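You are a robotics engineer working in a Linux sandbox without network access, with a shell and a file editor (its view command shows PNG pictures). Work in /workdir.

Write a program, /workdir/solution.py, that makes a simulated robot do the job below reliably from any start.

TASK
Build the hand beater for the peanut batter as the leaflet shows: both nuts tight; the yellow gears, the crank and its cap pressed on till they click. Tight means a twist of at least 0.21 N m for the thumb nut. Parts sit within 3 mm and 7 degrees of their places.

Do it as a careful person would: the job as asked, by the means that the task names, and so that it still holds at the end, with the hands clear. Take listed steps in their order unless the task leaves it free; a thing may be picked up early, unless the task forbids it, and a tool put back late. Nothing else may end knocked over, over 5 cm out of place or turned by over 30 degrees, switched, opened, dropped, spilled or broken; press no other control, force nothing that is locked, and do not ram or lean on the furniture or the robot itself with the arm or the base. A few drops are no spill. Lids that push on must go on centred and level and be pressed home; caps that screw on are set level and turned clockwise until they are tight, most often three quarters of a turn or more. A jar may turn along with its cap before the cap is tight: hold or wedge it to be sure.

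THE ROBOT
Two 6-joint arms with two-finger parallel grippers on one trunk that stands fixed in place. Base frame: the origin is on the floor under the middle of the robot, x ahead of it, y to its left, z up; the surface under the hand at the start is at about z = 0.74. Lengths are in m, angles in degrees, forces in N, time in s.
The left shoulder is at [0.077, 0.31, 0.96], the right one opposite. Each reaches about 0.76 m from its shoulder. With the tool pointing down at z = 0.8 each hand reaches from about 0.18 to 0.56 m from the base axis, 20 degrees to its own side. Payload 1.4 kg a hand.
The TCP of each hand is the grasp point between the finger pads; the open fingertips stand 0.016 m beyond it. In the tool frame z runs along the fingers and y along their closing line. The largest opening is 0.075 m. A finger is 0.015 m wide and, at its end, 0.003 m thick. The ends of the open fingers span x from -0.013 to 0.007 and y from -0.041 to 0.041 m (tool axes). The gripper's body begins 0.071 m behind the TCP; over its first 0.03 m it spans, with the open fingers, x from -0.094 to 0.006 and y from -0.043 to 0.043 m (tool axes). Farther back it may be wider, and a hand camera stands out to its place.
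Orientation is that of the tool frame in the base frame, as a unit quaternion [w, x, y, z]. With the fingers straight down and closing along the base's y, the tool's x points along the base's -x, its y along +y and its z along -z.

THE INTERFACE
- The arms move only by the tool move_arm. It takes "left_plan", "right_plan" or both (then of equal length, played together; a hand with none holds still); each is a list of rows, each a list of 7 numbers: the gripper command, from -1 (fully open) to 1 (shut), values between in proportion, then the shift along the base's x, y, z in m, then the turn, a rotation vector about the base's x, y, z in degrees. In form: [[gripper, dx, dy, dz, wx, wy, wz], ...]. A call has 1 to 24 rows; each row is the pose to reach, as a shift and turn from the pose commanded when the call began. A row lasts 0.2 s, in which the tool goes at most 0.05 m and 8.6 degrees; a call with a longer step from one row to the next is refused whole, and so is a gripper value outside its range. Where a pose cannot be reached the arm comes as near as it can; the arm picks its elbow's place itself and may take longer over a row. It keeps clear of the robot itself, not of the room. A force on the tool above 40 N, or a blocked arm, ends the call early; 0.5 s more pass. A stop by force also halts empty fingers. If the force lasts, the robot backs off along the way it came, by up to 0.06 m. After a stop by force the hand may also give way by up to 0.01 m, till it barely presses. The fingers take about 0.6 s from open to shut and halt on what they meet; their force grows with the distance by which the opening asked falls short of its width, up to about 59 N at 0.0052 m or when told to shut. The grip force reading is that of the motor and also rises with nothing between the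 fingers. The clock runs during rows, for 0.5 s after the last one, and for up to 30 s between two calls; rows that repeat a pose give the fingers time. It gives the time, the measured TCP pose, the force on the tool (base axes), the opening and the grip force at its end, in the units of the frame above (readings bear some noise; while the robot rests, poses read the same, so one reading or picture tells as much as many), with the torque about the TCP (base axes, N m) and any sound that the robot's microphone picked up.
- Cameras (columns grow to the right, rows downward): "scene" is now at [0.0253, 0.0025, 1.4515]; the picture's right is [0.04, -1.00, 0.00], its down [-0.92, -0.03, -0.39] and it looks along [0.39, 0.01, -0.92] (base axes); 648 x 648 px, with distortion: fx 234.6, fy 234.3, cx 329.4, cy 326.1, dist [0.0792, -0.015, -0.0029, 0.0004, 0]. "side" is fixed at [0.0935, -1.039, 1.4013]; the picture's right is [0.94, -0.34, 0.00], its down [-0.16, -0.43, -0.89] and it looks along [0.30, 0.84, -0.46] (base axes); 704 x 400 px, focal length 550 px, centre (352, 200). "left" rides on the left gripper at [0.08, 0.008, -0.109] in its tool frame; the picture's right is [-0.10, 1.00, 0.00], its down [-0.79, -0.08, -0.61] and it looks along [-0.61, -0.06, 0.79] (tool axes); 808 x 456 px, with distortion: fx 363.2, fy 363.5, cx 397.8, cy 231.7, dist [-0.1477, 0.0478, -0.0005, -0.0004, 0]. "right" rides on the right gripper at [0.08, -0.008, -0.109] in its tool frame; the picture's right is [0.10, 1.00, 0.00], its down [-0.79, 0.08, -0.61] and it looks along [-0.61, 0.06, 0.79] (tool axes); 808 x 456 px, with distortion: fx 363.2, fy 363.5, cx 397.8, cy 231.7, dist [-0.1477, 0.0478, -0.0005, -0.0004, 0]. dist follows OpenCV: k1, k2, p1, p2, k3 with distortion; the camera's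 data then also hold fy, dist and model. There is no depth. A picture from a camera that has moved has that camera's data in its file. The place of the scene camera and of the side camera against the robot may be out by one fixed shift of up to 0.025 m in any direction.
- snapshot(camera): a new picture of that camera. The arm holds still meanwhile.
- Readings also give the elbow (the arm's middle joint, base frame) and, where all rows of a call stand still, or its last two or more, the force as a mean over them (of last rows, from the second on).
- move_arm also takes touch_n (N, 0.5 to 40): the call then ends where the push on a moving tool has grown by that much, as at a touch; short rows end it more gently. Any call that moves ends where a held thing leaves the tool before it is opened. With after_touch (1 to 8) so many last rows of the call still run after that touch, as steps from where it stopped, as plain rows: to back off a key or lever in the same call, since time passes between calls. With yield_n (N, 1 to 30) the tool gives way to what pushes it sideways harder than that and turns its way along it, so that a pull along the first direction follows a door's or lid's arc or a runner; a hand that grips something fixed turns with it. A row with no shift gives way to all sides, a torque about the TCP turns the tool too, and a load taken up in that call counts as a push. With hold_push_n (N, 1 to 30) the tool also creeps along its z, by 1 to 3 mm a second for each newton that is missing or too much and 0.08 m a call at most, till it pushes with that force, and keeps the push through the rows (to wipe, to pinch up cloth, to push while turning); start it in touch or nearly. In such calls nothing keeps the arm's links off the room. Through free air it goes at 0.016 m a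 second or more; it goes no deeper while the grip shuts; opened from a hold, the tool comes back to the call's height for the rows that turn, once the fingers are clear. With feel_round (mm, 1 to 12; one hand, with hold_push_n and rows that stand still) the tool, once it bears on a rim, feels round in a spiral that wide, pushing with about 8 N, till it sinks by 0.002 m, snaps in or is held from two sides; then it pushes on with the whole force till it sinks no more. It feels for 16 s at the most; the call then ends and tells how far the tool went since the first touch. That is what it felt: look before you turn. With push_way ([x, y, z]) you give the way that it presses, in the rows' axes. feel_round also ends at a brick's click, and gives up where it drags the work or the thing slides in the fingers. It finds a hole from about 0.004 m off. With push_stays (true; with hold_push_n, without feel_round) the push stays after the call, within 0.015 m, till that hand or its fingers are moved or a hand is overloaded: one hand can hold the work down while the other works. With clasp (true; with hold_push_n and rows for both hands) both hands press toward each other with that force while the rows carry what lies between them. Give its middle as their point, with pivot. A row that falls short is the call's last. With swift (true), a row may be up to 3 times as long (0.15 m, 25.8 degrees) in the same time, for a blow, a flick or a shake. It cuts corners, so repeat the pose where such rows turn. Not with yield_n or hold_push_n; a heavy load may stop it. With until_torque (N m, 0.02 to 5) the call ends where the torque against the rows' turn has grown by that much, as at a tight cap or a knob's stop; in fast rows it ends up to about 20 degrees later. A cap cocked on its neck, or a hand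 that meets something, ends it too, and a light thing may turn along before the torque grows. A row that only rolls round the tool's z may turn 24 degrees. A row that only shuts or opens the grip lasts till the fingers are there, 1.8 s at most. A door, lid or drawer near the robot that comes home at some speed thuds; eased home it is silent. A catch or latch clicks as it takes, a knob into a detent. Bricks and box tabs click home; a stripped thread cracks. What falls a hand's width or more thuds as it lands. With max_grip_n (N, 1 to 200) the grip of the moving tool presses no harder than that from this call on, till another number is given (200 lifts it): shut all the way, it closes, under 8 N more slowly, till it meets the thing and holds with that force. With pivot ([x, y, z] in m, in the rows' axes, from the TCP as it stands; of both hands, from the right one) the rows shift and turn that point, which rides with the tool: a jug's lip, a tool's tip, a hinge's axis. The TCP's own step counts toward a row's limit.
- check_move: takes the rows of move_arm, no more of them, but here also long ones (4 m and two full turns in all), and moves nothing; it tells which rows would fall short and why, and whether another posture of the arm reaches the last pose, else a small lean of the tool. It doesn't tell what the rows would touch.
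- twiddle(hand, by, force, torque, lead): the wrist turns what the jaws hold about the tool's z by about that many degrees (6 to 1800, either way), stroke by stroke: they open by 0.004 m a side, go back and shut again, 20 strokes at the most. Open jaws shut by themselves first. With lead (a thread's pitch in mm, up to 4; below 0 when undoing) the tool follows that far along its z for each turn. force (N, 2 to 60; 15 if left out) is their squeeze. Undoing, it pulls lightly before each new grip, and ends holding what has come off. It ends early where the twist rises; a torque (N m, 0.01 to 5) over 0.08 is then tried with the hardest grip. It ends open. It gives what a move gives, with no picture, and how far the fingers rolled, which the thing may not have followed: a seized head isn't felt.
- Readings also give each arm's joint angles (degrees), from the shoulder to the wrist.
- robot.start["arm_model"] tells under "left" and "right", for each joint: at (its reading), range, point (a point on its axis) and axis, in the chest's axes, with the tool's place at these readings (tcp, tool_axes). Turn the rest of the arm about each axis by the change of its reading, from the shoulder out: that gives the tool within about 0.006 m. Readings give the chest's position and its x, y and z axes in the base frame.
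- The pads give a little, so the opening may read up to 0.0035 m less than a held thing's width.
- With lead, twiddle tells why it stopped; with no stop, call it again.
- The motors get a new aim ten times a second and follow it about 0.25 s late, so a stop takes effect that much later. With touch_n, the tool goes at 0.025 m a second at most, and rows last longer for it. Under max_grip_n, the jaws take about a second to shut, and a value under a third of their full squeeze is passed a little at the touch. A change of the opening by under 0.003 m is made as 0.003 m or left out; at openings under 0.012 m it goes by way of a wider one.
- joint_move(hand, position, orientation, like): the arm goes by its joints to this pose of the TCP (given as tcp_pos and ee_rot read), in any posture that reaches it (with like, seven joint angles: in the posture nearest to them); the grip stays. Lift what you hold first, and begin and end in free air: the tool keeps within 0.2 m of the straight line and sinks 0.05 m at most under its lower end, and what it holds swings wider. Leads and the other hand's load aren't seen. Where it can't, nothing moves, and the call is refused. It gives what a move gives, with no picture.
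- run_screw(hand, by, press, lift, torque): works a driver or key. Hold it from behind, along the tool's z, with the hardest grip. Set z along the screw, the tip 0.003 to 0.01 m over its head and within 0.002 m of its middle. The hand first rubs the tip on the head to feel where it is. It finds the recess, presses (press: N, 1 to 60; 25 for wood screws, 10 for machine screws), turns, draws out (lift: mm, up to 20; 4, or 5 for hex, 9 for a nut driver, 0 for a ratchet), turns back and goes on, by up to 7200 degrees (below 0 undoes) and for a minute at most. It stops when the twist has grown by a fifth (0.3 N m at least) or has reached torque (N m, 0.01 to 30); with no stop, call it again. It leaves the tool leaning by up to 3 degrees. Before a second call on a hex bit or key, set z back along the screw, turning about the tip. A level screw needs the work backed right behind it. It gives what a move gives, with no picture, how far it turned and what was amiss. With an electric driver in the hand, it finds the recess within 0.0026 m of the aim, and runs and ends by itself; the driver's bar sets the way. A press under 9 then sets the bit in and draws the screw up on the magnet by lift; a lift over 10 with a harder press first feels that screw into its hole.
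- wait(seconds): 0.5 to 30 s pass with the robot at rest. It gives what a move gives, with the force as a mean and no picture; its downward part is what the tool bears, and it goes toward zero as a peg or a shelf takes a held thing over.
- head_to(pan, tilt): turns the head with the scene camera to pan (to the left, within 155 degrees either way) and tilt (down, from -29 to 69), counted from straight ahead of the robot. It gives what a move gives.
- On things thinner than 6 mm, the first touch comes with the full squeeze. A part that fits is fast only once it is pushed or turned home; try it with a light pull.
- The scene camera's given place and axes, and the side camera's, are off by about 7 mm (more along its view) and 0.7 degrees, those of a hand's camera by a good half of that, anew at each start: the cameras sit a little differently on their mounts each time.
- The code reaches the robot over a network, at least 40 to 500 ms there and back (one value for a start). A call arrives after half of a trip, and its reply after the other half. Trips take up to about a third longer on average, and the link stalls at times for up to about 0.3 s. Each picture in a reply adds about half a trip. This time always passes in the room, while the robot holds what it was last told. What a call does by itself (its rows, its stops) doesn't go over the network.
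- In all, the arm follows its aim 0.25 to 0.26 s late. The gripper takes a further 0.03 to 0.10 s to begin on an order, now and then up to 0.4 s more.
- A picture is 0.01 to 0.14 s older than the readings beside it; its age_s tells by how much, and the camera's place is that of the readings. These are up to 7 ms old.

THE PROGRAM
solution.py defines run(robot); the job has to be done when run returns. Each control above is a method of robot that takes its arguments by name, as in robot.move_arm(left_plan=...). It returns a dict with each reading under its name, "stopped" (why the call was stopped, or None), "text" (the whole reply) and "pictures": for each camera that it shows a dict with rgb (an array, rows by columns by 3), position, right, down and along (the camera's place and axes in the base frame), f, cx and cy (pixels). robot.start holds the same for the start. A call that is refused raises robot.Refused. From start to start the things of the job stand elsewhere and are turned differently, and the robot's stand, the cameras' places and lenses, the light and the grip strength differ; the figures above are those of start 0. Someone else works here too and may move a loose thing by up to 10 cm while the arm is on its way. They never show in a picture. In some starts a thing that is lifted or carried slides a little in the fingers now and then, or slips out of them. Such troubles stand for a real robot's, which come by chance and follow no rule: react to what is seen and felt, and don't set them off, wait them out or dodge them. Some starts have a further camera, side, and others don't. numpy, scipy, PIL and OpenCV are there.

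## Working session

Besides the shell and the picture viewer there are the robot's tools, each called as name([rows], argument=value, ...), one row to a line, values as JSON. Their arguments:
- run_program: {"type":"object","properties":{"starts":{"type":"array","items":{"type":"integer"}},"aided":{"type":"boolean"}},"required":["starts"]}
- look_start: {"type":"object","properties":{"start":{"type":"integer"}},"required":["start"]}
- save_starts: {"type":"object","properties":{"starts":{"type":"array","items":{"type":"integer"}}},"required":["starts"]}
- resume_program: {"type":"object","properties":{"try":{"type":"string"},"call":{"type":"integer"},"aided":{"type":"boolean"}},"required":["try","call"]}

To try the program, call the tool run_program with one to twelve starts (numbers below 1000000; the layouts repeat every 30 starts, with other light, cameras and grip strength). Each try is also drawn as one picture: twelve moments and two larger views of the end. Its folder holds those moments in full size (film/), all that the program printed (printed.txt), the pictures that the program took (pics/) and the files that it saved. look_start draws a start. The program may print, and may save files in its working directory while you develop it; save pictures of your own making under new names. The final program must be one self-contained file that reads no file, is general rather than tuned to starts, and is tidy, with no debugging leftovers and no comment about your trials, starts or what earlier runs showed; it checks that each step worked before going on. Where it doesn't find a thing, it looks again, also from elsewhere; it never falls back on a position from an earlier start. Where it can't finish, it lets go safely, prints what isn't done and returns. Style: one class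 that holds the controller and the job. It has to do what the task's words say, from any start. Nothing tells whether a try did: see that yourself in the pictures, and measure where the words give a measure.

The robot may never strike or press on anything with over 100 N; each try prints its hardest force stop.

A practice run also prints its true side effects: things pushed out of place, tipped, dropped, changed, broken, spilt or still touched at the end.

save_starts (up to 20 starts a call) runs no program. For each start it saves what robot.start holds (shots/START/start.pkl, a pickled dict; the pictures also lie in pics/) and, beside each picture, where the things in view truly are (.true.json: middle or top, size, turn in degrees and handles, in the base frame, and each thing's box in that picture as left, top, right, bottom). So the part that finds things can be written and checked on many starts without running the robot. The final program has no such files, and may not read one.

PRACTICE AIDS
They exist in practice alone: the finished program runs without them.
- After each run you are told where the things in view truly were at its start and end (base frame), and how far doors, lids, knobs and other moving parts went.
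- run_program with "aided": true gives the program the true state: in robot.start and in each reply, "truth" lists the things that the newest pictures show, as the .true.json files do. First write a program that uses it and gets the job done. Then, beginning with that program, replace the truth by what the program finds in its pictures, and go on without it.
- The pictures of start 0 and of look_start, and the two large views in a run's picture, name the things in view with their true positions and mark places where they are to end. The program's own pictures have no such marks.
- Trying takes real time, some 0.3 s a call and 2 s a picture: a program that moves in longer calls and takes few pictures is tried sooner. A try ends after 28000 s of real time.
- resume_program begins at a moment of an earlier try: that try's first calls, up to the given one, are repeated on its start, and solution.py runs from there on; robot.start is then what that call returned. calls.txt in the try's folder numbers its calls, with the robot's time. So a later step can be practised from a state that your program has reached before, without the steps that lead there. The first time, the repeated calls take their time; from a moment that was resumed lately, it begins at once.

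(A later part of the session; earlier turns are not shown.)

```bash
cd /workdir; cat src/j_job.py
```

```text
    # ------------------------------------------------------------ taking and carrying

    def nearer_hand(self, place):
        return self.left if place[1, 3] > 0.02 else self.right

    def pick(self, hand, thing, grip, width):
        """Takes a part up. grip gives the hand's pose for the part's, and width what the pads close on."""
        def goal(up=0.0):
            return shifted(grip(self.place(thing)), UP * up)

        thing.width = width
        self.open_to(hand, width + 18 * MM)
        self.travel(hand, goal(45 * MM))
        self.confirm(hand, thing)
        self.move(hand, goal(16 * MM), pace=0.3)
        self.confirm(hand, thing)
        self.settle(hand, goal(), 1.5, 1.5)
        self.confirm(hand, thing)
        if norm(gap(goal(), self.place(hand))[:3]) > 2.5 * MM:
            self.settle(hand, goal(), 1.5, 1.5)
        if thing.home is None:
            thing.home = self.place(thing)
        miss = gap(inv(goal()) @ self.place(hand), np.eye(4)) * [1, 0, 1, 0, 1, 0]
        held = inv(goal() @ nudged(np.eye(4), miss)) @ self.place(thing)
        self.set_grip(hand, 0)
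        self.check_hold(hand, thing)
        self.anchor(thing, hand, self.place(hand) @ held, spread(1.5, 2))
        place = self.place(thing) if toppled(self.place(thing)) else upright(self.place(thing))
        self.move(hand, *[self.carrying(thing, shifted(place, UP * up))
                          for up in (7 * MM, thing.spec.lift + 10 * MM)], pace=0.25)
        self.check_hold(hand, thing)
        self.look(hand, thing)
        self.report(thing, "held")  # DEV

    def holds(self, hand, thing):
        return hand.grip == 1 and max(thing.width - 4.5 * MM, MM) < hand.opening < thing.width + 4 * MM

    def check_hold(self, hand, thing):
        if not self.holds(hand, thing):
            raise RuntimeError(f"the {thing.kind} is not in the fingers")

    def watch(self, hand, target, work):
        """Sets a hand's camera to see the target from the side, clear of the other arm at its work."""
        worker, works = self.other(hand), [shifted(work, UP * up) for up in (-0.04, 0, 0.04)]
        gripper = [body for place in works for body in self.gripper_at(worker, place, 0.04)]
        bones = np.vstack([skeleton(worker.arm, place) for place in works])
        square = heading_of(work) - hand.side * np.pi / 2
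        choices = product(-hand.side * np.radians(np.arange(0, 76, 15)), np.arange(0.27, 0.46, 0.02))
        for heading, distance in sorted(choices, key=lambda pair: pair[1] + 0.15 * (pair[0] - square) ** 2):
            goal = self.viewpoint(hand, target, heading, 27 * DEG, distance)
            if (cdist(bones, skeleton(hand.arm, goal)).min() > 0.14 and self.reading_at(hand, goal)[1] > 0.11
                    and clearance(self.gripper_at(hand, goal, 0.075), gripper, 0.06) > 0.05):
                print("   watch", round(heading / DEG), round(distance, 2))  # DEV
                hand.grip = -1.0
                return self.travel(hand, goal)
        return self.park(hand)

    def target(self, thing):
        return self.place(thing.base) @ thing.seat

    def carrying(self, thing, place):
        """The pose of the hand that brings the thing in it to this place."""
        return place @ inv(self.place(thing)) @ self.place(thing.parent)

    def over(self, thing, up):
        return self.carrying(thing, shifted(self.target(thing), UP * up))

    def off_seat(self, thing):
        return gap(self.place(thing), self.target(thing))

    def sight(self, hand, thing):
        """Sees with both hands' cameras how a carried thing sits in the fingers."""
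        self.check_hold(hand, thing)
        self.loosen(thing, spread([1, 0.2, 1], [0.5, 2, 0.5]))
        self.look(hand, thing)
        self.look(self.other(hand), thing)
        self.report(thing)  # DEV

    def bring(self, hand, thing, base, seat):
        """Carries a thing to just above where it meets its seat on the base."""
        spec, thing.base, thing.seat = thing.spec, base, seat
        clear = max(spec.entry + 14 * MM, spec.lift)
        self.travel(hand, self.over(thing, max(clear, TABLE + 0.16 - self.target(thing)[2, 3])))
        for up in (clear - 5 * MM, spec.entry + 5 * MM):
            self.sight(hand, thing)
            self.settle(hand, self.over(thing, up))

    # ------------------------------------------------------------ fitting parts together

    def stir(self, hand, thing, up, radius, swing=0.0):
        """Rubs the thing round on what it rests on, and rocks it about the vertical."""
        aims = []
        for phase in np.radians(np.arange(0, 721, 45)):
            size = radius * min(1, phase / np.pi, 2 * (4 - phase / np.pi))
            step = [size * np.cos(phase), size * np.sin(phase), up, 0, 0, swing * np.sin(phase / 2)]
            aims.append(self.aim_for(hand, self.carrying(thing, nudged(self.target(thing), step)), 2.5 * DOWN))
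        self.glide(hand, aims, 0.5)
        self.report(thing, "stirred")  # DEV

    def enter(self, hand, thing):
        """Feels a part's hole onto its pin. Tells whether it sank."""
        touch = thing.spec.entry - 2 * MM
        self.glide(hand, [self.aim_for(hand, self.over(thing, touch), force * DOWN) for force in (0, 2.5)], 0.08)
        self.report(thing, "entry")  # DEV
        for radius in (2.5 * MM, 4.5 * MM):
            if self.off_seat(thing)[2] > touch - 2 * MM:
                self.stir(hand, thing, touch, radius)
        return self.off_seat(thing)[2] < touch - 2 * MM

    def set_down(self, hand, thing):
        """Lowers a part onto its seat, rocking it where it catches. Tells whether it got there."""
        for rocked in (False, True):
            if rocked:
                self.stir(hand, thing, self.off_seat(thing)[2] - 2 * MM, 2.5 * MM, 10 * DEG * (thing.spec.period < 1))
            self.glide(hand, [self.aim_for(hand, self.over(thing, -3 * MM)),
                              self.aim_for(hand, self.over(thing, -MM), 1.5 * DOWN)], 0.12)
            self.report(thing, "down")  # DEV
            if self.off_seat(thing)[2] < np.clip(thing.spec.entry / 3.5, 3.5 * MM, 6.5 * MM):
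                return True
        return False

    def lower(self, hand, thing):
        spec = thing.spec
        for _ in range(4):
            if (not spec.snug or self.enter(hand, thing)) and self.set_down(hand, thing):
                return
            self.bear(hand, self.over(thing, spec.entry + 10 * MM), 0)
            self.sight(hand, thing)
            self.settle(hand, self.over(thing, spec.entry + 5 * MM))
        raise RuntimeError(f"the {thing.kind} does not go on")

    def centre(self, hand, thing):
        """Holds a loosely fitting part just above its seat, in the middle of its play."""
        for _ in range(4):
            self.settle(hand, self.over(thing, MM), 0.6, 1.3)
            self.sight(hand, thing)
            if norm(self.off_seat(thing)[:2]) < 0.8 * MM and self.off_seat(thing)[2] < 3 * MM:
                return

    def press(self, hand, thing):
        """Presses a held part, ever harder, until it clicks."""
        for force in (9, 14, 19, 24, 28, 32):
            self.check_hold(hand, thing)
            self.bear(hand, self.over(thing, 0), force, 0.3)
            self.report(thing, force)  # DEV
            if thing.fast:
                break
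        self.bear(hand, self.over(thing, 0), 2.5, 0.25)
        if not thing.fast:
            raise RuntimeError(f"the {thing.kind} does not click")

    def release(self, hand, thing, way=UP):
        place, rest = self.place(thing), self.place(hand)
        self.open_to(hand, thing.width + 10 * MM)
        steps = [UP * up * MM for up in (-2, 0, 1, 2)] + [way * 40 * MM]
        self.glide(hand, [self.aim_for(hand, shifted(rest, step)) for step in steps], 0.3)
        self.anchor(thing, thing.base, place, spread(1.5, [1, 1, 4]))

    def sits(self, part, grace=0.0):
        off = self.off_seat(part)
        return norm(off[:2]) < part.spec.play + grace and abs(off[2]) < 3 * MM + grace and norm(off[3:5]) < 6 * DEG

    def inspect(self, thing):
        """Sees with both hands' cameras whether a part sits right, and whether others have jumped from
        their seats. What is out of place counts as loose again."""
        parts = [thing] + [part for part in self.family(self.stand) if part is not thing and self.lies_free(part)]
        views, shares = [], []
        for hand in self.hands:
            views.append(self.look(hand, *parts))
            shares.append([part.seen for part in parts])
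        for part, worst, best in zip(parts, np.fmin(*shares), np.fmax(*shares)):
            if worst < 0.3 or best < 0.4 or not self.sits(part):
                best = self.relocate(views, part, self.near_seat(part))
            self.report(part, f"free {best:.2f}") if part is thing or best < 0.4 or not self.sits(part) else 0  # DEV
            if part is thing and best < 0.22:
                self.forget(part)
            elif not self.sits(part, MM * (part is not thing)):
                self.anchor(part, None, self.place(part), spread(1, 2))
        astray = [part.kind for part in parts if part.parent is None]
        if astray:
            raise RuntimeError("out of place: " + ", ".join(astray))

    def mount(self, name, seat):
        thing = self.find(name)
        if name in FALLEN and toppled(self.place(thing)):
            return self.turn_over(thing)
        spec, hand = thing.spec, self.nearer_hand(self.place(thing) if thing.home is None else thing.home)
        slant, taking, setting = self.plan(hand, thing, self.place(self.stand) @ seat)
        if norm(gap(self.place(thing), self.place(self.stand))[:2]) < 0.12:
            self.park(self.other(hand))

        def grip(place):
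            return grip_pose(spec, place, hand.side, snapped(taking, yaw_of(place), spec.flats), *slant)

        self.pick(hand, thing, grip, spec.width)
        place = shifted(self.place(self.stand) @ seat, UP * spec.entry)
        self.watch(self.other(hand), place[:3, 3], grip_pose(spec, place, hand.side, setting, *slant))
        yaw = yaw_of(self.place(thing)) + setting - heading_of(self.place(hand)) - yaw_of(self.place(self.stand))
        self.bring(hand, thing, self.stand, seat @ level((0, 0, 0), snapped(yaw, 0, spec.period)))
        self.lower(hand, thing)
        if spec.clicks and not thing.fast:
            self.press(hand, thing)
        if not spec.snug:
            self.centre(hand, thing)
        self.release(hand, thing)
        self.inspect(thing)

    def mounted(self, name, seat=np.eye(4)):
        """The part of this kind that sits at this place along the stand, if any."""
        return next((thing for thing in self.family(self.stand)
                     if thing.kind == name and abs(thing.seat[0, 3] - seat[0, 3]) < MM), None)

    def lies_free(self, part):
        """Whether a mounted part can still jump out of its seat."""
        if part.kind == "whisk":
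            return not self.mounted("yellow gear", part.seat)
        return part.kind == "bowl" or part.kind == "yellow gear" and not self.mounted("bridge")

    def shove(self):
        """Pushes the bowl, where the deck already covers it, back to the middle with shut fingers."""
        bowl = self.find("bowl")
        place, seat = upright(self.place(bowl)), self.target(bowl)
        way = gap(place, seat)[:3] * [1, 1, 0] / norm(gap(place, seat)[:2])
        rim, _, height = bowl.pieces[0].corners.max(0)

        def beside(hand, heading, lean, place, room):
            goal = tool_pose(place[:3, 3] + way * 0.08 + UP * (height - 4 * MM), heading, lean) @ pose(-PAD)
            tips = np.vstack([apply(inv(place) @ there, pieces[0].spots)
                              for pieces, there in self.gripper_at(hand, goal, 0)[1:]])
            return shifted(goal, way * (rim + room - norm(tips[tips[:, 2] < height, :2], axis=1).min()))

        def stroke(hand, heading, lean):
            ends = beside(hand, heading, lean, place, 10 * MM), beside(hand, heading, lean, seat, -0.7 * MM)
            rating = sum(self.ease(hand, end, 0, 0, self.obstacles(bowl)) - (heading - bearing(hand, end)) ** 2 / 9
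                         for end in ends)
            return rating - lean / 2, hand, *ends

        rating, hand, begin, end = max((stroke(hand, -hand.side * heading, lean) for hand, heading, lean
                                        in product(self.hands, HEADINGS, LEANS)), key=lambda entry: entry[0])
        print("   shove", hand.name, heading_of(end) / DEG, 180 - tilt_of(end) / DEG, rating, way)  # DEV
        if rating < 0:
            raise RuntimeError("there is no room to push the bowl")
        self.watch(self.other(hand), seat[:3, 3] + UP * height, end)
        self.open_to(hand, 0)
        self.travel(hand, shifted(begin, UP * 30 * MM))
        self.look(self.other(hand), bowl)
        self.look(hand, bowl)
        self.move(hand, begin, shifted(end, way * 2 * MM), pace=0.15)
        self.look(hand)
        self.settle(hand, end, 1)
        self.move(hand, shifted(end, way * 10 * MM), shifted(end, way * 10 * MM + UP * 40 * MM), pace=0.3)
        self.anchor(bowl, self.stand, seat, spread([6, 6, 2], 3))
        self.inspect(bowl)

    def screw(self, nut):
        """Turns a nut down its post, stroke by stroke, until it withstands a firm twist."""
        hand = self.nearer_hand(self.target(nut))
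        self.park(self.other(hand))

        def grip(heading, up=0.0):
            return grip_pose(nut.spec, shifted(self.target(nut), UP * (up - 5 * MM)), hand.side, heading, 30 * DEG)

        def turn(headings, pace, **options):
            reply = self.glide(hand, [self.aim_for(hand, grip(heading)) for heading in headings], pace, **options)
            print(f"  >{self.robot.n} turn", reply[hand.name + "_ft_torque"][2], round(gap(hand.local, hand.aim)[5] / DEG, 1), reply["stopped"])  # DEV
            return reply["stopped"], reply[hand.name + "_ft_torque"][2]

        sweep = [heading for heading in bearing(hand, self.target(nut)) + np.radians(np.arange(67.5, -68, -22.5))
                 if self.reading_at(hand, grip(heading, 8 * MM))[1] > 4.5 * DEG]
        if len(sweep) < 3:
            raise RuntimeError("the nut is out of reach")
        sweep = sweep[:len(sweep) - 1 + len(sweep) % 2]
        print("   sweep", hand.name, np.degrees(sweep).round())  # DEV
        self.open_to(hand, 40 * MM)
        self.travel(hand, grip(sweep[len(sweep) // 2], 35 * MM))
        self.confirm(hand, nut)
        self.settle(hand, grip(sweep[len(sweep) // 2]), 2)
        stalled = False
        for stroke in range(60):
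            self.move(hand, grip(sweep[0]), pace=2)
            if stalled or stroke % 5 == 0:
                self.loosen(nut, spread([0.2, 0.2, 2.5], [0.3, 0.3, 10]))
                self.look(hand, self.stand, nut)
                self.report(nut, f"nut {nut.seen:.2f}")  # DEV
            self.set_grip(hand, 0)
            self.check_hold(hand, nut)
            tries = np.radians([4, 6, 8, 11, 15, 20, 27, 35, 45])
            if stalled and any(turn([sweep[0] - angle], 0.5)[1] > 1.2 * TIGHT for angle in tries):
                nut.fast = self.off_seat(nut)[2] < 1.5 * MM - THREAD
                break
            stopped, twist = turn(sweep[1 + stalled:], 1.5, until_torque=TIGHT)
            stalled = bool(stopped) or twist > 0.7 * TIGHT
            self.set_grip(hand, 40 * MM)
        self.set_grip(hand, 40 * MM)
        self.move(hand, shifted(self.place(hand), UP * 30 * MM), pace=0.3)
        if not nut.fast:
            raise RuntimeError("the nut does not come tight on the bridge")

    # ------------------------------------------------------------ putting down and standing up

    def berth(self, hand, thing, hold):
        """Where to put down a part that is held so: on its foot if the arm can turn it that far, else lying
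        crosswise to the arm, from where it can be stood up next. None if there is no such place."""
        spec, fall, obstacles = thing.spec, FALLEN.get(thing.kind), self.obstacles(thing)
        axis = rot(UP * snapped(heading_of(hold) + np.pi / 2, 0, min(spec.period, np.pi)))[:, 0]
        tilts = np.outer([fall.tips / 2, fall.tips, *fall.lies], [1, -1]).flat if fall else []
        spots = [apply(self.place(tray), (x, y, TRAY_FLOOR)) for tray in self.things if tray.kind == "tray"
                 for x, y in product(np.linspace(-0.1, 0.1, 6), np.linspace(-0.12, 0.12, 7))]
        spots = sorted(spots, key=lambda spot: norm(spot[:2] - hand.arm.points[0, :2] - [0.36, 0]))[:24]

        def rating(place, racked):
            if abs(wrap(heading_of(place @ hold) - bearing(hand, place))) > 120 * DEG:
                return -9.0
            ease = self.ease(hand, place @ hold, spec.lift, thing.width + 10 * MM, obstacles)
            lifted = [(thing.pieces, shifted(place, UP * 6 * MM))]
            if ease < 0.2 or not racked and clearance(lifted, obstacles, 6 * MM) < 5 * MM:
                return -9.0
            return ease - 2 * abs((place[:3, 2] @ rot(UP * bearing(hand, place)))[0] + 0.25) * toppled(place)

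        for tilt in sorted({0.0, *tilts}, key=abs):
            lying, racked = tipped(thing.pieces, axis * tilt), thing.kind == "whisk" and not tilt
            places = [thing.home] if racked else [shifted(lying, spot) for spot in spots]
            gripper = self.gripper_at(hand, places[0] @ hold, thing.width)
            if tilt_of(lying @ hold) < 114 * DEG or clearance(gripper, [TABLE_TOP]) < TRAY_FLOOR - 2 * MM:
                continue
            for place in places:
                turned = [nudged(place, np.eye(6)[5] * yaw) for yaw in CIRCLE]
                ratings = [rating(place, racked) for place in turned]
                if max(ratings) > -0.5:
                    return turned[np.argmax(ratings)]
        return None

    def put_down(self, hand, thing):
        place = self.berth(hand, thing, inv(self.place(thing)) @ self.place(hand))
        print("   berth", place is not None and (place[:3, 3], round(tilt_of(place) / DEG), round(heading_of(self.carrying(thing, place)) / DEG)))  # DEV
        self.bring(hand, thing, None, thing.home if place is None else place)
        self.set_down(hand, thing)
        self.release(hand, thing, -self.place(hand)[:3, 2])

    def turn_over(self, thing):
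        """Takes up a fallen part with the grip in which it can best be stood up again."""
        fall, place, obstacles = FALLEN[thing.kind], self.place(thing), self.obstacles()
        hand, thing.width, plans = self.nearer_hand(place), fall.width, []
        headings = {round(snapped(heading, np.pi / 2, thing.spec.flats), 3) for heading in CIRCLE}

        def rating(hold):
            goal = place @ hold
            if tilt_of(goal) < 120 * DEG or abs(goal[2, 1]) > 0.4:
                return -9.0
            return self.ease(hand, goal, 30 * MM, fall.width + 16 * MM, obstacles) - 2 * abs(goal[2, 1])

        for lean in sorted(np.radians(np.arange(-180, 180, 5)), key=lambda lean: abs(lean - 10 * DEG)):
            hold = max((tool_pose(point, heading, lean) @ pose(-PAD)
                        for point, heading in product(fall.holds, headings)), key=rating)
            berth = self.berth(hand, thing, hold) if len(plans) < 6 and rating(hold) > -1 else None
            if berth is not None:
                plans.append((rating(hold) - tilt_of(berth) - 0.2 * toppled(berth), hold))
                print("   grasp", round(lean / DEG), round(heading_of(place @ hold) / DEG), round(180 - tilt_of(place @ hold) / DEG), round(rating(hold), 2), round(tilt_of(berth) / DEG))  # DEV
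        if not plans:
            self.forget(thing)
            raise LookupError(f"the fallen {thing.kind} lies out of reach")
        _, hold = max(plans, key=lambda entry: entry[0])
        self.patience -= 1
        self.park(self.other(hand))
        self.pick(hand, thing, lambda place: place @ hold, fall.width)

    # ------------------------------------------------------------ the job

    def chores(self):
        """What is left to do, in the leaflet's order."""
        chores = []
        for name, spec in PARTS.items():
            for seat in spec.seats:
                thing = self.mounted(name, seat)
                if thing is None and name == "bowl" and self.mounted("deck"):
                    chores.append(("centre the bowl", self.shove))
                elif thing is None:
                    chores.append((f"fit a {name}", partial(self.mount, name, seat)))
                elif name == "nut" and not thing.fast:
                    chores.append(("tighten a nut", partial(self.screw, thing)))
        return chores

    def free_hands(self):
        """Puts down what a hand still holds, and lets go. It is then looked for anew."""
        for hand in self.hands:
            for thing in self.family(hand)[1:]:
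                if self.holds(hand, thing):
                    self.move(hand, shifted(self.place(hand), UP * 25 * MM), pace=0.25)
                    self.put_down(hand, thing)
                self.forget(thing)
                self.survey()
            if hand.grip == 1:
                self.set_grip(hand, hand.opening + 16 * MM)

    def attempt(self, *steps):
        """Takes steps until one fails. Tells whether all worked."""
        try:
            for step in steps:
                step()
            self.checkpoint(str(len(self.chores()))) if len(steps) > 1 else 0  # DEV
        except (RuntimeError, ValueError, LookupError, self.robot.Refused) as trouble:
            print("Setback:", trouble)
            print(traceback.format_exc()[-600:]) if type(trouble) not in (RuntimeError, LookupError) else 0  # DEV
            self.checkpoint("setback")  # DEV
            self.patience -= 6 if isinstance(trouble, LookupError) else 1
            return False
        return True

    def build(self):
        for hand in self.hands:
            self.accept(self.fit(self.view_from(hand, self.robot.start["pictures"].get(hand.name)), hand.fingers))
        self.work()  # DEV
    def work(self):  # DEV
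        while self.chores() and self.patience > 0:
            self.attempt(self.free_hands, self.chores()[0][1])
        for _ in range(3):
            if self.attempt(self.free_hands):
                break
        for hand in self.hands:
            self.attempt(partial(self.park, hand))
        left = [words for words, _ in self.chores()]
        print("Not done: " + ", ".join(left) if left else "The beater is built.")
```

```bash
cd /workdir; cat src/h_seeing.py src/i_motion.py
```

```text
    # ------------------------------------------------------------ looking and finding

    def family(self, thing):
        return [thing] + [other for other in self.things if other.parent is thing]

    def steady_view(self, hand, wanted):
        """A picture, with the model fitted to it. Where it fits badly, the arm is given time to come to rest."""
        drift = [(thing, spread([0.05, 0.05, 0], [0, 0, 0.03])) for thing in self.things]
        for pause in (0, 1, 2):
            if pause:
                self.take_reading(self.robot.wait(seconds=pause))
            view = self.view_from(hand)
            plain, jolted = (self.fit(view, wanted, drift + [(hand or self.head, spread(5, 1.2) * jolt)])
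                             for jolt in (0, 1))
            if not (self.things and max(plain.share, jolted.share) < 0.36):
                break
        self.accept(jolted if jolted.share > plain.share + 0.03 else plain)
        self.note(plain, jolted)  # DEV
        return view

    def look(self, hand, *suspects):
        """Takes a picture and brings the model in line with it. The suspects may have moved a little."""
        wanted = [thing for thing in self.things if hand or thing.kind in LANDMARKS]
        wanted += self.left.fingers + self.right.fingers if hand else []
        view = self.steady_view(hand, wanted) if wanted else self.view_from(hand)
        for thing in suspects:
            doubt = spread(4, 7) if thing.parent else spread([6, 6, 2], [0, 0, 7])
            plain, moved = (self.fit(view, self.family(thing), [(thing, doubt * size)]) for size in (0, 1))
            if moved.share > max(plain.share + 0.07, 0.35):
                print("  > shifted", thing.kind, round(plain.share, 2), round(moved.share, 2), (moved.state - self.state)[thing.slots] / spread(1, 1))  # DEV
                self.accept(moved)
        for thing in wanted:
            if thing.parent is None and thing is not self.stand and thing.seen >= 0:
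                thing.support = min(thing.support + thing.seen - 0.25, 0.5)
                if thing.support < 0:
                    self.forget(thing)
        if self.stand in wanted and self.stand.seen < 0.2:
            self.locate([view], self.stand)
        return view

    def forget(self, thing):
        print("  > forget", thing.kind, self.truth(thing))  # DEV
        self.things = [other for other in self.things if other is not thing]
        thing.parent = None

    def confirm(self, hand, thing):
        self.loosen(thing, spread([2, 2, 0], [0, 0, 3]))
        self.look(hand, thing)
        print(f"  >{self.robot.n} confirm {thing.seen:.2f}", self.truth(thing))  # DEV
        if not thing.seen > 0.25:
            self.forget(thing)
            raise RuntimeError(f"the {thing.kind} is no longer where it was seen")

    def sightings(self, views, thing, lie=0.0):
        """The places on the trays and the table where a thing, tipped over by this angle, may be."""
        family, spec = self.family(thing), thing.spec
        lying = tipped(thing.pieces, (lie, 0, 0)) if lie else np.eye(4)
        height, period = (TRAY_FLOOR, 2 * np.pi) if lie else (spec.rest, spec.period or spec.flats)
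        shape = [(member.pieces, lying @ inv(self.place(thing)) @ self.place(member)) for member in family]
        known = [(body.pieces, self.place(body)) for body in self.bodies()
                 if body not in family and (body.kind != "tray" or thing.kind == "tray")]
        guesses = []
        for view in views:
            camera = self.place(view.camera)
            for score, place in search(view, camera, shape, TABLE + height, period, known):
                ray, astray = gap(place, camera)[:3], thing.kind in PARTS and not self.over_tray(place)
                guesses.append(Rec(place=shifted(place, -TRAY_FLOOR * astray * ray / ray[2]) @ lying,
                                   score=score, distance=norm(ray), astray=astray, view=view))
        return guesses

    def over_tray(self, place):
        trays = [(thing.pieces, self.place(thing)) for thing in self.things if thing.kind == "tray"]
        return cast(trays, place[:3, 3] + UP, -UP[None]).owner[0] >= 0

    def locate(self, views, thing):
        """Searches pictures for a thing, wherever it may stand. Tells whether it was found."""
        before = thing.local, self.state.copy(), self.doubt.copy()
        for guess in sorted(self.sightings(views, thing), key=lambda guess: 0.6 * guess.distance - guess.score):
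            self.anchor(thing, None, guess.place, spread([30, 30, 3 if guess.astray else 0.3], [0.05, 0.05, 10]))
            fitted = self.fit(guess.view, self.family(thing), widest=3.0 if thing.kind in PARTS else 7.0)
            self.tried(thing, fitted, guess.score, guess.view)  # DEV
            if fitted.share > max(0.38, 0.95 + 0.2 * guess.astray - guess.score):
                self.accept(fitted)
                return True
        thing.local, self.state, self.doubt = before
        return False

    def near_seat(self, thing):
        """Guesses for a part in its seat and near it, tipped or shifted to any side."""
        seat = self.target(thing)
        places = [nudged(seat, np.r_[way * shift * MM + UP * 5 * MM, np.cross(UP, way) * tip * DEG])
                  for way in around(np.eye(3)[0], 10) for shift, tip in ((0, 26), (13, 0), (30, 0))]
        return [(seat, 2, 0.05), (self.place(thing), 2, 0)] + [(place, 7, 0) for place in places]

    def anywhere(self, views, thing):
        """Guesses for a part that has been handled, and so may have fallen over."""
        lies = [0, *FALLEN[thing.kind].lies] if thing.kind in FALLEN else [0]
        guesses = [guess for lie in lies for guess in self.sightings(views, thing, lie)]
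        return ([(guess.place, 4, 0.5 * (guess.score - 0.5) - 0.1 * guess.astray) for guess in guesses]
                + (self.near_seat(thing) if thing.base else []))

    def relocate(self, views, thing, guesses):
        """Fits a part to the pictures from each guess (place, doubt, favour) and keeps the best. Gives the
        share of its outline that is found there."""
        before, outcomes = (self.state, self.doubt), [(0, 0, self.place(thing))]
        for place, doubt, favour in guesses:
            self.state, self.doubt = (array.copy() for array in before)
            self.anchor(thing, thing.parent, place, spread([doubt, doubt, doubt / 3], doubt))
            fits = [self.accept(self.fit(view, [thing], widest=14.0)) for view in views * 2][len(views):]
            share = np.nansum([fit.share * fit.count for fit in fits]) / (sum(fit.count for fit in fits) + 10)
            outcomes.append((share + favour, share + min(favour, 0), self.place(thing)))
            print("   near", thing.kind, len(outcomes), f"{share:.2f}{favour:+.2f}", np.array([(f.share, f.count) for f in fits]).ravel(), (self.place(thing)[:3, 3] / MM).round(), round(tilt_of(self.place(thing)) / DEG), round(np.arctan2(*self.place(thing)[1::-1, 2]) / DEG), self.truth(thing)[:50]) if share + favour > 0.36 or doubt == 2 else 0  # DEV
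        self.state, self.doubt = before
        _, share, place = max(outcomes, key=lambda outcome: outcome[0])
        self.anchor(thing, thing.parent, place, spread(1, 2))
        return share

    def viewpoint(self, hand, target, heading, slope, distance):
        """The pose from which a hand's camera looks down at the target, past the fingers."""
        turn = tool_pose((0, 0, 0), heading, 69 * DEG - slope)
        eye = target - distance * rot(UP * heading) @ [np.cos(slope), 0, -np.sin(slope)]
        return shifted(turn, eye - apply(turn, MOUNTS[hand.name][:3, 3]))

    def park(self, hand, ahead=0.42, aside=0.28, heading=12):
        """Takes an empty hand out of the way, to where it overlooks its side of the table."""
        hand.grip = -1.0
        target = [ahead, hand.side * aside, TABLE]
        self.travel(hand, self.viewpoint(hand, target, -hand.side * heading * DEG, 47 * DEG, 0.42))

    def survey(self):
        """Looks for all that is missing, each time from other places."""
        lookout = next(self.lookouts)
        for hand in self.hands:
            self.park(hand, *lookout)
        for cameras, kinds in (([None], LANDMARKS), (self.hands, KINDS)):
            views = [self.look(camera) for camera in cameras]
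            for thing in self.kit:
                if thing.kind not in kinds or thing in self.things:
                    continue
                if (self.locate(views, thing) if thing.home is None
                        else self.relocate(views, thing, self.anywhere(views, thing)) > 0.38):
                    thing.support = 0.1
                    self.things.append(thing)

    def find(self, name):
        """A loose thing of this kind that was seen from two places; the highest and nearest first."""
        for _ in range(7):
            found = [thing for thing in self.things
                     if thing.kind == name and thing.parent is None and thing.support > 0.2]
            if found and self.stand in self.things:
                return min(found, key=lambda thing: self.place(thing)[:3, 3] @ [1, 0, -10])
            self.survey()
        raise LookupError(f"the {name} is nowhere to be seen")

    # ------------------------------------------------------------ moving

    def reading_at(self, hand, goal):
        """What a hand reads when it truly is at the goal, and how freely the arm reaches that."""
        errors = self.state[hand.slots]
        joints, spare = inverse(hand.arm, nudged(goal, -hand.basis @ errors))
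        return nudged(goal, -error_basis(hand.arm, joints) @ errors), spare

    def other(self, hand):
        return self.right if hand is self.left else self.left

    def play(self, hand, path, yields=3, **options):
        """Commands a row of poses. Where the other arm is in the way, that one yields."""
        for first in range(0, len(path), 24):
            aims = path[first:first + 24]
            rows = [[hand.grip, *(gap(aim, hand.aim) / spread(1000, 1)).tolist()] for aim in aims]
            reply = self.take_reading(self.robot.move_arm(**{hand.name + "_plan": rows}, **options))
            short = reply["stopped"] or any("out of reach" in key for key in reply)
            hand.aim = hand.local if short else aims[-1]
            self.robot.tell(hand)  # DEV
            if any(word in (reply.get("heard") or "") for word in ("snap", "click")):
                for thing in self.family(hand)[1:]:
                    thing.fast = thing.spec.clicks
            other = self.other(hand)
            if "other arm" in reply["text"] and yields:
                self.play(other, [shifted(other.aim, [-0.02, other.side * 0.04, 0.01])] * 3, 0)
                return self.play(hand, between([hand.aim, *path[first + len(aims) - 1:]], 0.02, 5 * DEG), yields - 1)
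            if short:
                break
        return reply

    def aim_for(self, hand, goal, push=np.zeros(6)):
        """The command under which the soft arm rests at the goal and bears there with this wrench."""
        read = self.reading_at(hand, goal)[0]
        if push.any():
            joints = inverse(hand.arm, read)[0]
            read = forward(hand.arm, joints + push @ forward(hand.arm, joints)[1] / STIFFNESS)[0]
        return nudged(read, -hand.lag)

    def glide(self, hand, aims, pace, **options):
        path = between([hand.aim] + aims, 0.035 * pace, 8 * DEG * pace)
        return self.play(hand, path + path[-1:], swift=pace > 1, **options)

    def move(self, hand, *goals, pace=1.0):
        """Goes through free air, and learns how far the hand rests from its command."""
        goals = [self.within_reach(hand, goal, (6 if pace == 1 else 2) * DEG)
                 for goal in between([self.place(hand), *goals], 0.06, 20 * DEG)]
        reply = self.glide(hand, [self.aim_for(hand, goal) for goal in goals], pace)
        hand.lag = np.clip(0.6 * hand.lag + 0.4 * gap(hand.local, hand.aim), -spread(14, 3), spread(14, 3))
        return reply

    def bear(self, hand, goal, force, pace=0.15):
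        """Goes to where the hand meets something, and presses down on it."""
        return self.glide(hand, [self.aim_for(hand, goal, force * DOWN)], pace)

    def settle(self, hand, goal, aside=1.3, height=4.0):
        """Creeps up to the goal until it rests within these millimetres of it, or nearly."""
        if norm(gap(goal, self.place(hand))[:2]) > 20 * MM:
            self.travel(hand, goal)
        for _ in range(7):
            self.move(hand, goal, pace=0.15)
            miss = gap(goal, self.place(hand))
            if norm(miss[:2]) < aside * MM and abs(miss[2]) < height * MM:
                return
        if norm(miss[:3]) > 7 * MM:
            raise RuntimeError(f"the {hand.name} hand does not get to its place")

    def open_to(self, hand, opening):
        hand.grip = float(np.clip(1 - opening / 0.0375, -1, 1))

    def set_grip(self, hand, opening):
        self.open_to(hand, opening)
        return self.play(hand, [hand.aim] * 2)

    def within_reach(self, hand, goal, spare):
        """The goal, leant away from the shoulder as far as the arm needs it."""
        axis = rot(UP * bearing(hand, goal)) @ [0, -1, 0]
        for least, angle in product((spare, spare / 3), np.radians(np.arange(0, 45, 2))):
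            leant = nudged(goal, np.r_[0, 0, 0, axis * angle])
            if self.reading_at(hand, leant)[1] > least:
                return leant
        return goal

    def corners(self, bodies):
        return np.vstack([apply(self.place(body), piece.corners) for body in bodies for piece in body.pieces])

    def travel(self, hand, goal):
        """Up, across above everything on the table, and down to the goal."""
        here = self.place(hand)
        riding = apply(inv(here), self.corners(self.family(hand) + hand.fingers))
        standing = [thing for thing in self.things if thing.parent not in self.hands]
        height = max([TABLE + 0.137] + [self.corners([thing])[:, 2].max() for thing in standing]) + 0.03

        def raised(place):
            return shifted(place, UP * max(0, height - apply(place, riding)[:, 2].min()))

        way = [raised(here), raised(goal)]
        if norm(gap(goal, here)[3:]) > 70 * DEG:
            joints = np.linspace(*[inverse(hand.arm, end)[0] for end in (here, goal)], 7)
            way[1:1] = [raised(pose(point, forward(hand.arm, angles)[0][:3, :3]))
                        for point, angles in zip(np.linspace(way[0], way[1], 7)[1:-1, :3, 3], joints[1:])]
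        return self.move(hand, *way, goal)

    def gripper_at(self, hand, place, opening):
        return [(hand.pieces, place)] + [(finger.pieces, place @ pose((0, way * opening / 2, 0)))
                                         for finger, way in zip(hand.fingers, (-hand.side, hand.side))]

    def obstacles(self, ignored=None):
        """The table, what is on it, and the fixtures on which parts lay ready."""
        homes = [(thing.kind, self.place(thing) if thing.home is None else thing.home) for thing in self.kit]
        return ([(TRAY_WALLS if thing.kind == "tray" else thing.pieces, self.place(thing))
                 for thing in self.things if thing is not ignored]
                + [(FIXTURES[name], home) for name, home in homes if name in FIXTURES] + [TABLE_TOP])

    def ease(self, hand, goal, rise, opening, obstacles):
        """At most 1: how freely a hand reaches a pose and rises from it, and how clear it stays."""
        spare = min(self.reading_at(hand, shifted(goal, UP * up))[1] for up in {0, rise})
        if spare < 0:
            return -9.0
        room = clearance(self.gripper_at(hand, shifted(goal, UP * 4 * MM), opening), obstacles, 8 * MM)
        return min(spare / (10 * DEG), 1) + (room - 8 * MM) / (12 * MM) + min(room, 0) / (3 * MM)

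    def plan(self, hand, thing, seat):
        """The lean and roll of the hand, and its headings when it takes a part and when it sets it down."""
        spec, place, obstacles, plans = thing.spec, self.place(thing), self.obstacles(thing), []
        grid, rolls = -hand.side * HEADINGS, [0, -10, 10, -17, 17] if spec.flats > 1 else [0]
        for slant in product(LEANS, np.radians(rolls)):
            @cache
            def rating(setting, heading):
                where, rise = (seat, max(spec.entry + 8 * MM, spec.lift)) if setting else (place, spec.lift)
                goal = grip_pose(spec, where, hand.side, heading, *slant)
                opening = spec.width + (8 if setting else 16) * MM
                return self.ease(hand, goal, rise, opening, obstacles) - 0.5 * (heading - bearing(hand, goal)) ** 2

            for taking in {round(snapped(heading, yaw_of(place), spec.flats), 3) for heading in grid}:
                for heading in grid:
                    setting = snapped(heading, taking + yaw_of(seat) - yaw_of(place), spec.period)
                    rated = rating(False, taking) + rating(True, round(setting, 3) if spec.period > 1 else heading)
                    plans.append((rated - slant[0] - abs(slant[1]), slant, taking, setting))
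        print("   plan", thing.kind, hand.name, round(max(plans)[0], 2), np.degrees(np.hstack(max(plans)[1:])).round())  # DEV
        return max(plans)[1:]
```

```bash
cd /workdir; cat src/f_parts.py src/g_model.py src/d_shapes.py
```

```text
# ---------------------------------------------------------------- the things and their places

def kind(rest=8, period=0, seats=(), entry=0, hold=(0, 0, 0), width=0, flats=0, lift=15, play=5,
         clicks=False, snug=True):
    """In mm and degrees. rest: the height of its foot as it lies ready. period, flats: its symmetry and
    that of its grip. seats: its places, along the stand and up. entry: how far above them it meets its
    mate. hold: where the pads go, ahead, inward and up from the foot. lift: the rise that frees it.
    play: how far aside it may be seen and still count as seated."""
    return Rec(rest=rest * MM, period=period * DEG, seats=[pose((x * MM, 0, z * MM)) for x, z in seats],
               entry=entry * MM, hold=np.array(hold) * MM, width=width * MM, flats=flats * DEG,
               lift=lift * MM, play=play * MM, clicks=clicks, snug=snug)


def fallen(lies, holds, width, tips):
    """In mm and degrees. lies: the turns about its x in which it comes to rest. holds: where the pads
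    may go then, along and up from the foot. tips: the tilt from which it drops back onto its foot."""
    return Rec(lies=np.radians(lies), holds=[np.array([x, 0, z]) * MM for x, z in holds], width=width * MM,
               tips=tips * DEG)


LANDMARKS = {"stand": kind(rest=0, period=180), "tray": kind(rest=0, period=180)}
PARTS = {
    "bowl": kind(seats=[(0, 12.2)], entry=6, hold=(0, 59, 50), width=4, lift=20, play=1.7, snug=False),
    "sleeve": kind(seats=[(80, 12.2), (-80, 12.2)], entry=125, hold=(0, 0, 57), width=18),
    "deck": kind(seats=[(0, 78)], entry=59, hold=(0, 0, 18), width=8, period=180, rest=18),
    "whisk": kind(seats=[(37.5, 86), (-37.5, 86)], entry=10, hold=(0, 0, 19), width=8, lift=72, rest=76, snug=False),
    "yellow gear": kind(seats=[(-37.5, 96), (37.5, 96)], entry=12, hold=(0, 0, 21), width=16, period=30, clicks=True),
    "blue gear": kind(seats=[(0, 86)], entry=18, hold=(0, 0, 38), width=14, period=20),
    "bridge": kind(seats=[(0, 86)], entry=51, hold=(-10, 0, 32), width=28, period=180, flats=180),
    "nut": kind(seats=[(-80, 131), (80, 131)], entry=6, hold=(0, 0, 10.5), width=26, flats=45),
    "crank": kind(seats=[(0, 135)], entry=12, hold=(0, 0, 15), width=20.6, period=360, clicks=True),
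    "cap": kind(seats=[(0, 152.7)], entry=7.6, hold=(0, 0, 9.5), width=20.6, clicks=True)}
KINDS = LANDMARKS | PARTS
FALLEN = {
    "sleeve": fallen(lies=[90], holds=[(0, 50), (0, 25)], width=18, tips=0),
    "whisk": fallen(lies=[85], holds=[(0, 18)], width=8, tips=0),
    "yellow gear": fallen(lies=[90, 133, 180], holds=[(0, 7)], width=33, tips=45),
    "blue gear": fallen(lies=[90, 117], holds=[(0, 42)], width=14, tips=20),
    "bridge": fallen(lies=[85, 180], holds=[(80, 10), (-80, 10)], width=21, tips=15),
    "nut": fallen(lies=[90, 180], holds=[(0, 9)], width=26, tips=20),
    "crank": fallen(lies=[-89, 89], holds=[(0, 13)], width=20.6, tips=15),
    "cap": fallen(lies=[90, 180], holds=[(0, 7)], width=20.6, tips=30)}
SEARCH_ORDER = ("stand", "tray", "tray", "bridge", "blue gear", "yellow gear", "yellow gear", "deck", "bowl",
                "sleeve", "sleeve", "crank", "nut", "nut", "cap", "whisk", "whisk")
TABLE = 0.74
TABLE_TOP = [solid(TEAL, box(200, 900, -800, 800, -100, 0))], pose(UP * TABLE)
TRAY_FLOOR = 8 * MM
THREAD = 7 * MM
TIGHT = 0.3
WORK_AREA = np.array([[0.22, -0.6], [0.72, 0.6]])
HEADINGS = np.radians(np.arange(-30, 106, 15))
CIRCLE = np.radians(np.arange(-180, 180, 10))
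LEANS = np.radians([25, 30, 35, 40, 45, 52, 60])
PAD = np.array([-2, 0, 9]) * MM


def tipped(pieces, turn):
    """The pose in which a shape, turned by this vector, rests on the ground with its middle over the origin."""
    corners = np.vstack([piece.corners for piece in pieces]) @ rot(turn).T
    return pose(-corners.min(0) - np.ptp(corners, axis=0) * [0.5, 0.5, 0], rot(turn))


def grip_pose(spec, place, side, heading, lean, roll=0.0):
    """The pose of the hand that holds a part at this place. It tips along with the part."""
    point = place[:3, 3] + rot(UP * heading) @ (spec.hold * [1, -side, 1])
    return place @ inv(upright(place)) @ tool_pose(point, heading, lean, roll) @ pose(-PAD)


class BeaterBuilder:
    """Builds the beater, guided by a Kalman filter over the arms' errors and all things' poses."""

    def __init__(self, robot):
        self.robot = robot
        self.state, self.doubt = np.zeros(0), np.zeros((0, 0))
        self.left, self.right = self.hands = [self.make_hand("left", 1), self.make_hand("right", -1)]
        self.head = self.make_frame(None, np.eye(4), spread(12, 0.7))
        shapes = kit_shapes()
        self.kit = [self.make_frame(None, np.eye(4), spread(0, 0), kind=name, spec=KINDS[name],
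                                    pieces=shapes[name], home=None, base=None, fast=False) for name in SEARCH_ORDER]
        self.stand, self.things, self.patience = self.kit[0], [], 18
        self.lookouts = cycle([(0.42, 0.28, 12), (0.52, 0.22, 20), (0.38, 0.32, 40), (0.44, 0.16, 0)])
        self.take_reading(robot.start)
        for hand in self.hands:
            hand.aim = hand.local

    # ------------------------------------------------------------ the model of the world

    def make_frame(self, parent, local, doubt, **more):
        slots = len(self.state) + np.arange(len(doubt))
        self.state = np.r_[self.state, np.zeros(len(doubt))]
        self.doubt = block_diag(self.doubt, np.diag(doubt ** 2))
        return Rec(number=slots[0], parent=parent, local=local, slots=slots, basis=np.eye(6), **more)

    def make_hand(self, name, side):
        *fingers, body = gripper_shapes(side)
        hand = self.make_frame(None, None, np.r_[ARM_DOUBT, PLAY], name=name, side=side, kind="hand",
                               pieces=body, arm=arm_model(self.robot.start, name), joints=np.zeros(6),
                               lag=np.zeros(6), bias=np.zeros(6), opening=0.0, grip=-1.0)
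        self.state[hand.slots[:len(ARM_ERRORS)]] = ARM_ERRORS
        hand.camera = self.make_frame(hand, MOUNTS[name], np.r_[2 * MM, 2.5 * MM, 5 * MM, [0.3 * DEG] * 3])
        hand.camera.basis = block_diag(MOUNTS[name][:3, :3], np.eye(3))
        hand.fingers = [self.make_frame(hand, None, spread(0, 0), kind="finger", pieces=pieces)
                        for pieces in fingers]
        return hand

    def place(self, frame):
        if frame is None:
            return np.eye(4)
        return self.place(frame.parent) @ nudged(frame.local, frame.basis @ self.state[frame.slots])

    def twists(self, frame):
        """How a frame moves with each state, as a twist about the base's origin."""
        if frame is None:
            return np.zeros((6, len(self.state)))
        twists, axes = self.twists(frame.parent), self.place(frame.parent)[:3, :3]
        twists[:, frame.slots] += lever(-self.place(frame)[:3, 3]) @ block_diag(axes, axes) @ frame.basis
        return twists

    def reset(self, frame, local, doubt):
        frame.local = local
        self.state[frame.slots] = self.doubt[frame.slots] = self.doubt[:, frame.slots] = 0
        self.loosen(frame, doubt)

    def anchor(self, thing, parent, place, doubt):
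        thing.parent = parent
        self.reset(thing, inv(self.place(parent)) @ place, doubt)

    def loosen(self, frame, doubt):
        self.doubt[frame.slots, frame.slots] += doubt ** 2

    def follow(self, hand, read):
        """Moves the modelled hand to a new reading. The first joint trails by its backlash."""
        joints, _ = inverse(hand.arm, read)
        turned, play = joints - hand.joints, hand.slots[-len(PLAY):]
        free = self.state[play[0]] - turned[0]
        lash = np.clip(free, -BACKLASH, BACKLASH)
        kept = np.exp(-np.r_[abs(free - lash) / DEG + abs(turned[0]) / DEG, [norm(turned) / (40 * DEG)] * 6])
        self.state[play] = np.r_[lash, (self.state[play] * kept)[1:]]
        self.doubt[play] *= kept[:, None]
        self.doubt[:, play] *= kept
        self.doubt[play, play] += (1 - kept ** 2) * PLAY ** 2
        hand.local, hand.joints, hand.basis = read, joints, error_basis(hand.arm, joints)

    def take_reading(self, reply):
        for hand in self.hands:
            turn = Rotation.from_quat(np.roll(reply[hand.name + "_ee_rot"], -1)).as_matrix()
            self.follow(hand, nudged(pose(reply[hand.name + "_tcp_pos"], turn), hand.bias))
            opening = reply[hand.name + "_opening"]
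            if abs(opening - hand.opening) > 0.5 * MM or hand.fingers[0].local is None:
                hand.opening = opening
                for finger, way in zip(hand.fingers, (-hand.side, hand.side)):
                    give = 0.1 if opening > 74 * MM else 0.5
                    self.reset(finger, pose((0, way * opening / 2, 0)), np.eye(6)[1] * give * MM)
        return reply

    # ------------------------------------------------------------ fitting the model to pictures

    def bodies(self):
        return self.things + [body for hand in self.hands for body in [hand] + hand.fingers]

    def view_from(self, hand, picture=None):
        name = hand.name if hand else "scene"
        view = make_view(picture or self.robot.snapshot(camera=name)["pictures"][name])
        view.camera = hand.camera if hand else self.head
        if hand:
            read = view.told @ inv(MOUNTS[name])
            hand.bias += 0.15 * gap(read, hand.local)
            self.follow(hand, read)
        else:
            self.head.local = view.told
        return view

    def trace(self, view, wanted):
        bodies = wanted + [body for body in self.bodies() if body not in wanted]
        return outline(view, self.place(view.camera), [(body.pieces, self.place(body)) for body in bodies],
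                       range(len(wanted)))

    def fit(self, view, wanted, loosened=(), widest=30.0):
        """Draws the outlines of the wanted things onto the picture's edges, with more doubt on the loosened
        frames. Gives the model so updated, and the share of each outline that was found (nan if unseen)."""
        prior, doubt, size = self.state, self.doubt.copy(), len(self.state)
        for frame, more in loosened:
            doubt[frame.slots[-6:], frame.slots[-6:]] += more ** 2
        eye = self.place(view.camera)[:3, 3]
        centres = [self.place(thing)[:3, 3] for thing in wanted]
        root = np.linalg.cholesky(doubt + 1e-14 * np.eye(size))
        slack = block_diag(*[lever(-centre) * spread(0.04 + 0.5 * norm(centre - eye), 0.12)
                             for centre in centres]).reshape(len(wanted), 6, -1)
        steps = np.zeros(size + 6 * len(wanted))
        while True:
            line = self.trace(view, wanted)
            if not len(line.point):
                self.state = prior
                return Rec(state=prior, doubt=doubt, wanted=wanted, shares=[np.nan] * len(wanted),
                           share=np.nan, count=0)
            sway = np.array([np.c_[(self.twists(thing) - self.twists(view.camera)) @ root, loose]
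                             for thing, loose in zip(wanted, slack)])
            pull = np.c_[line.slope, np.cross(line.point, line.slope)]
            pull = (np.eye(len(wanted))[line.owner, :, None] * pull[:, None]).reshape(len(pull), -1)
            sway = sway.reshape(pull.shape[1], -1)
            unsure = np.clip(1.5 * np.sqrt(np.sum(pull @ (sway @ sway.T) * pull, 1)), 1.5, widest)
            widest, before = unsure.max(), steps
            find_edges(view, line, int(2 * widest + 1))
            for share in (1, 1, 0.8, 0.6, 0.45):
                moved, blur = pull @ (sway @ (steps - before)), np.maximum(unsure * share, 0.7)
                offset, trust = match(line, moved, blur)
                weighted = pull.T * trust / (2 * blur ** 2)
                information = np.eye(len(steps)) + sway.T @ (weighted @ pull) @ sway
                steps = np.linalg.solve(information, sway.T @ (weighted @ (offset + pull @ (sway @ before))))
            self.state = prior + root @ steps[:size]
            if widest < 1.6:
                break
            widest = max(1.5, widest * 0.55)
        state, self.state = self.state, prior
        counts, found = (np.bincount(line.owner, weights, len(wanted)) for weights in (None, trust))
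        things = [thing.kind != "finger" for thing in wanted]
        return Rec(state=state, doubt=root @ inv(information)[:size, :size] @ root.T, wanted=wanted,
                   line=line, trust=trust, view=view,  # DEV
                   shares=found / np.where(counts < 10, np.nan, counts),
                   share=found[things].sum() / max(counts[things].sum(), 10), count=counts[things].sum())

    def accept(self, fitted):
        self.state, self.doubt = fitted.state, fitted.doubt
        for thing, share in zip(fitted.wanted, fitted.shares):
            thing.seen = share
        return fitted


# ---------------------------------------------------------------- the shapes of the kit

def kit_shapes():
    """Each kind of thing as solids, with the origin in the middle of the face that it rests on."""
    def pin(radius, low, high, x=0.0, tip=1.2):
        return METAL, lathe([(radius, low), (radius, high - tip), (radius - 1.1, high)], x)

    posts = (-80, 80)
    shapes = {
        "tray": [(WOOD, np.r_[box(-139.3, 139.3, -159.3, 159.3, 0, 16.5), box(-138, 138, -158, 158, 0, 18)],
                  box(-133.3, 133.3, -153.5, 153.5, 8, 18))],
        "stand": [(RED, slab(99.8, 69.8, 12.2, 3.7)),
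                  (RED, rod(60.3, 12.2, 17.5, sides=64), lathe([(49, 12.2), (54, 17.5)], sides=64))]
        + [pin(4, 12.2, 137, x, 2.5) for x in posts],
        "bowl": [(METAL, lathe([(44.7, 0), (56.4, 11.9), (60.7, 32.8), (61.8, 60)], sides=64),
                  lathe([(43.7, 1.5), (55.4, 12.4), (59.7, 32.8), (60.8, 60)], sides=64))],
        "sleeve": [(BLACK, rod(8.9, 0, 66), rod(4.5, 0, 66))],
        "deck": [(WHITE, box(-94, 94, -26, 26, 0, 7.8), *[rod(4.5, 0, 7.8, x) for x in posts],
                  rod(15.7, 0, 7.8, -37.5), rod(15.7, 0, 7.8, 37.5)), pin(4, 7.8, 26)],
        "whisk": [(WHITE, rod(18.6, 0.3, 10)), (WHITE, lathe([(11, -11), (15, -7.5), (15, 0.3)])), pin(3.9, 10, 22),
                  (VAGUE, lathe([(7, -64), (14, -50), (11, -36), (3, -20)], sides=12)), (VAGUE, rod(3, -20, 0))],
        "yellow gear": [(YELLOW, part) for part in [rod(11.5, 0, 10), rod(7.9, 10, 20)]
                        + teeth(24, [(11, 1.75), (14.3, 1.65), (17.1, 0.65)], 0, 10)[1::2]],
        "blue gear": [(BLUE, part) for part in [rod(12.5, 0, 10.5), rod(19.2, 10.5, 20.4),
                                                lathe([(6.9, 20.4), (6.9, 48), (5.9, 49)])]
                      + teeth(18, [(18.7, 1.85), (22, 1.65), (24.5, 0.7)], 10.5, 20.4)] + [pin(3.9, 49, 61)],
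        "bridge": [(RED, box(-91.7, 91.7, -14, 14, 32.6, 38), rod(7.7, 32.6, 38),
                    *[rod(4.6, 32.6, 38, x) for x in posts])]
        + [(RED, rod(10.5, 0, 32.6, x), rod(4.6, 0, 32.6, x)) for x in posts],
        "nut": [(BLACK, np.vstack(teeth(16, [(13.6, 1.3)], 4, 14)[1::2]), rod(3.9, 4, 14)),
                (METAL, rod(8, 0, 4))],
        "crank": [(METAL, rod(10.3, 0, 17.7)), (METAL, rod(4.3, 17.7, 25.3)),
                  (METAL, prism([(5, -5.8), (5, 5.8), (52.5, 5.8), (52.5, -5.8), (55.5, 2.8), (55.5, -2.8)],
                                0, 5.5)),
                  (BLACK, lathe([(6, 5.5), (8.7, 23), (8.7, 33.7), (5.2, 38)], 48))],
        "cap": [(RED, lathe([(10.3, 0), (10.3, 11.4), (8.3, 12.8), (1, 14)]))]}
    return {kind: [solid(*part) for part in parts] for kind, parts in shapes.items()}


TRAY_WALLS = [solid(WOOD, wall) for wall in [box(-139, 139, -159, 159, 0, 8)]
              + around(box(133, 139, -159, 159, 0, 18), 2) + around(box(-139, 139, 153, 159, 0, 18), 2)]
FIXTURES = {"sleeve": [solid(WOOD, rod(4, 0, 14, sides=12))], "whisk": [solid(WOOD, rod(36, -68, 0, sides=12))],
            "deck": [solid(WOOD, box(x - 4, x + 4, -32, 32, -10, 0)) for x in (-60, 60)]}


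def gripper_shapes(side):
    """The two fingers and the body of a gripper, in the tool's axes. The left one is side 1."""
    def section(z, back, inner, outer):
        return [(x, y, z) for x in (back, 4.2) for y in (inner, outer)]

    knee = section(-8.7, -25.5, 0.1, 7)
    tip = np.array(section(14.8, -7, 0, 3.1) + knee)
    root = np.array(knee + [(-50, 3, -35), (4.2, 24.2, -50.2)] + section(-63.2, -80.3, 5, 24.2))
    shapes = [[(GRIPPER, tip), (GRIPPER, root), (VAGUE, box(-94, -45, -42, 24, -72, -55))],
              [(GRIPPER, tip * [1, -1, 1]), (GRIPPER, root * [1, -1, 1]),
               (GRIPPER, box(-45, 4.2, -24.2, 35, -70.3, -63.2)), (VAGUE, box(-45, 4, 4, 36, -80, -70)),
               (VAGUE, box(-94, -60, -24, -4, -66, -55))],
              [(VAGUE, box(-94, 6, -43, 43, -100, -77)), (VAGUE, rod(30, -200, -100, -44, sides=12)),
               (VAGUE, box(0, 103, -20, 20, -135, -110))]]
    return [[solid(paint, points * [1, -side, 1]) for paint, points in parts] for parts in shapes]
```

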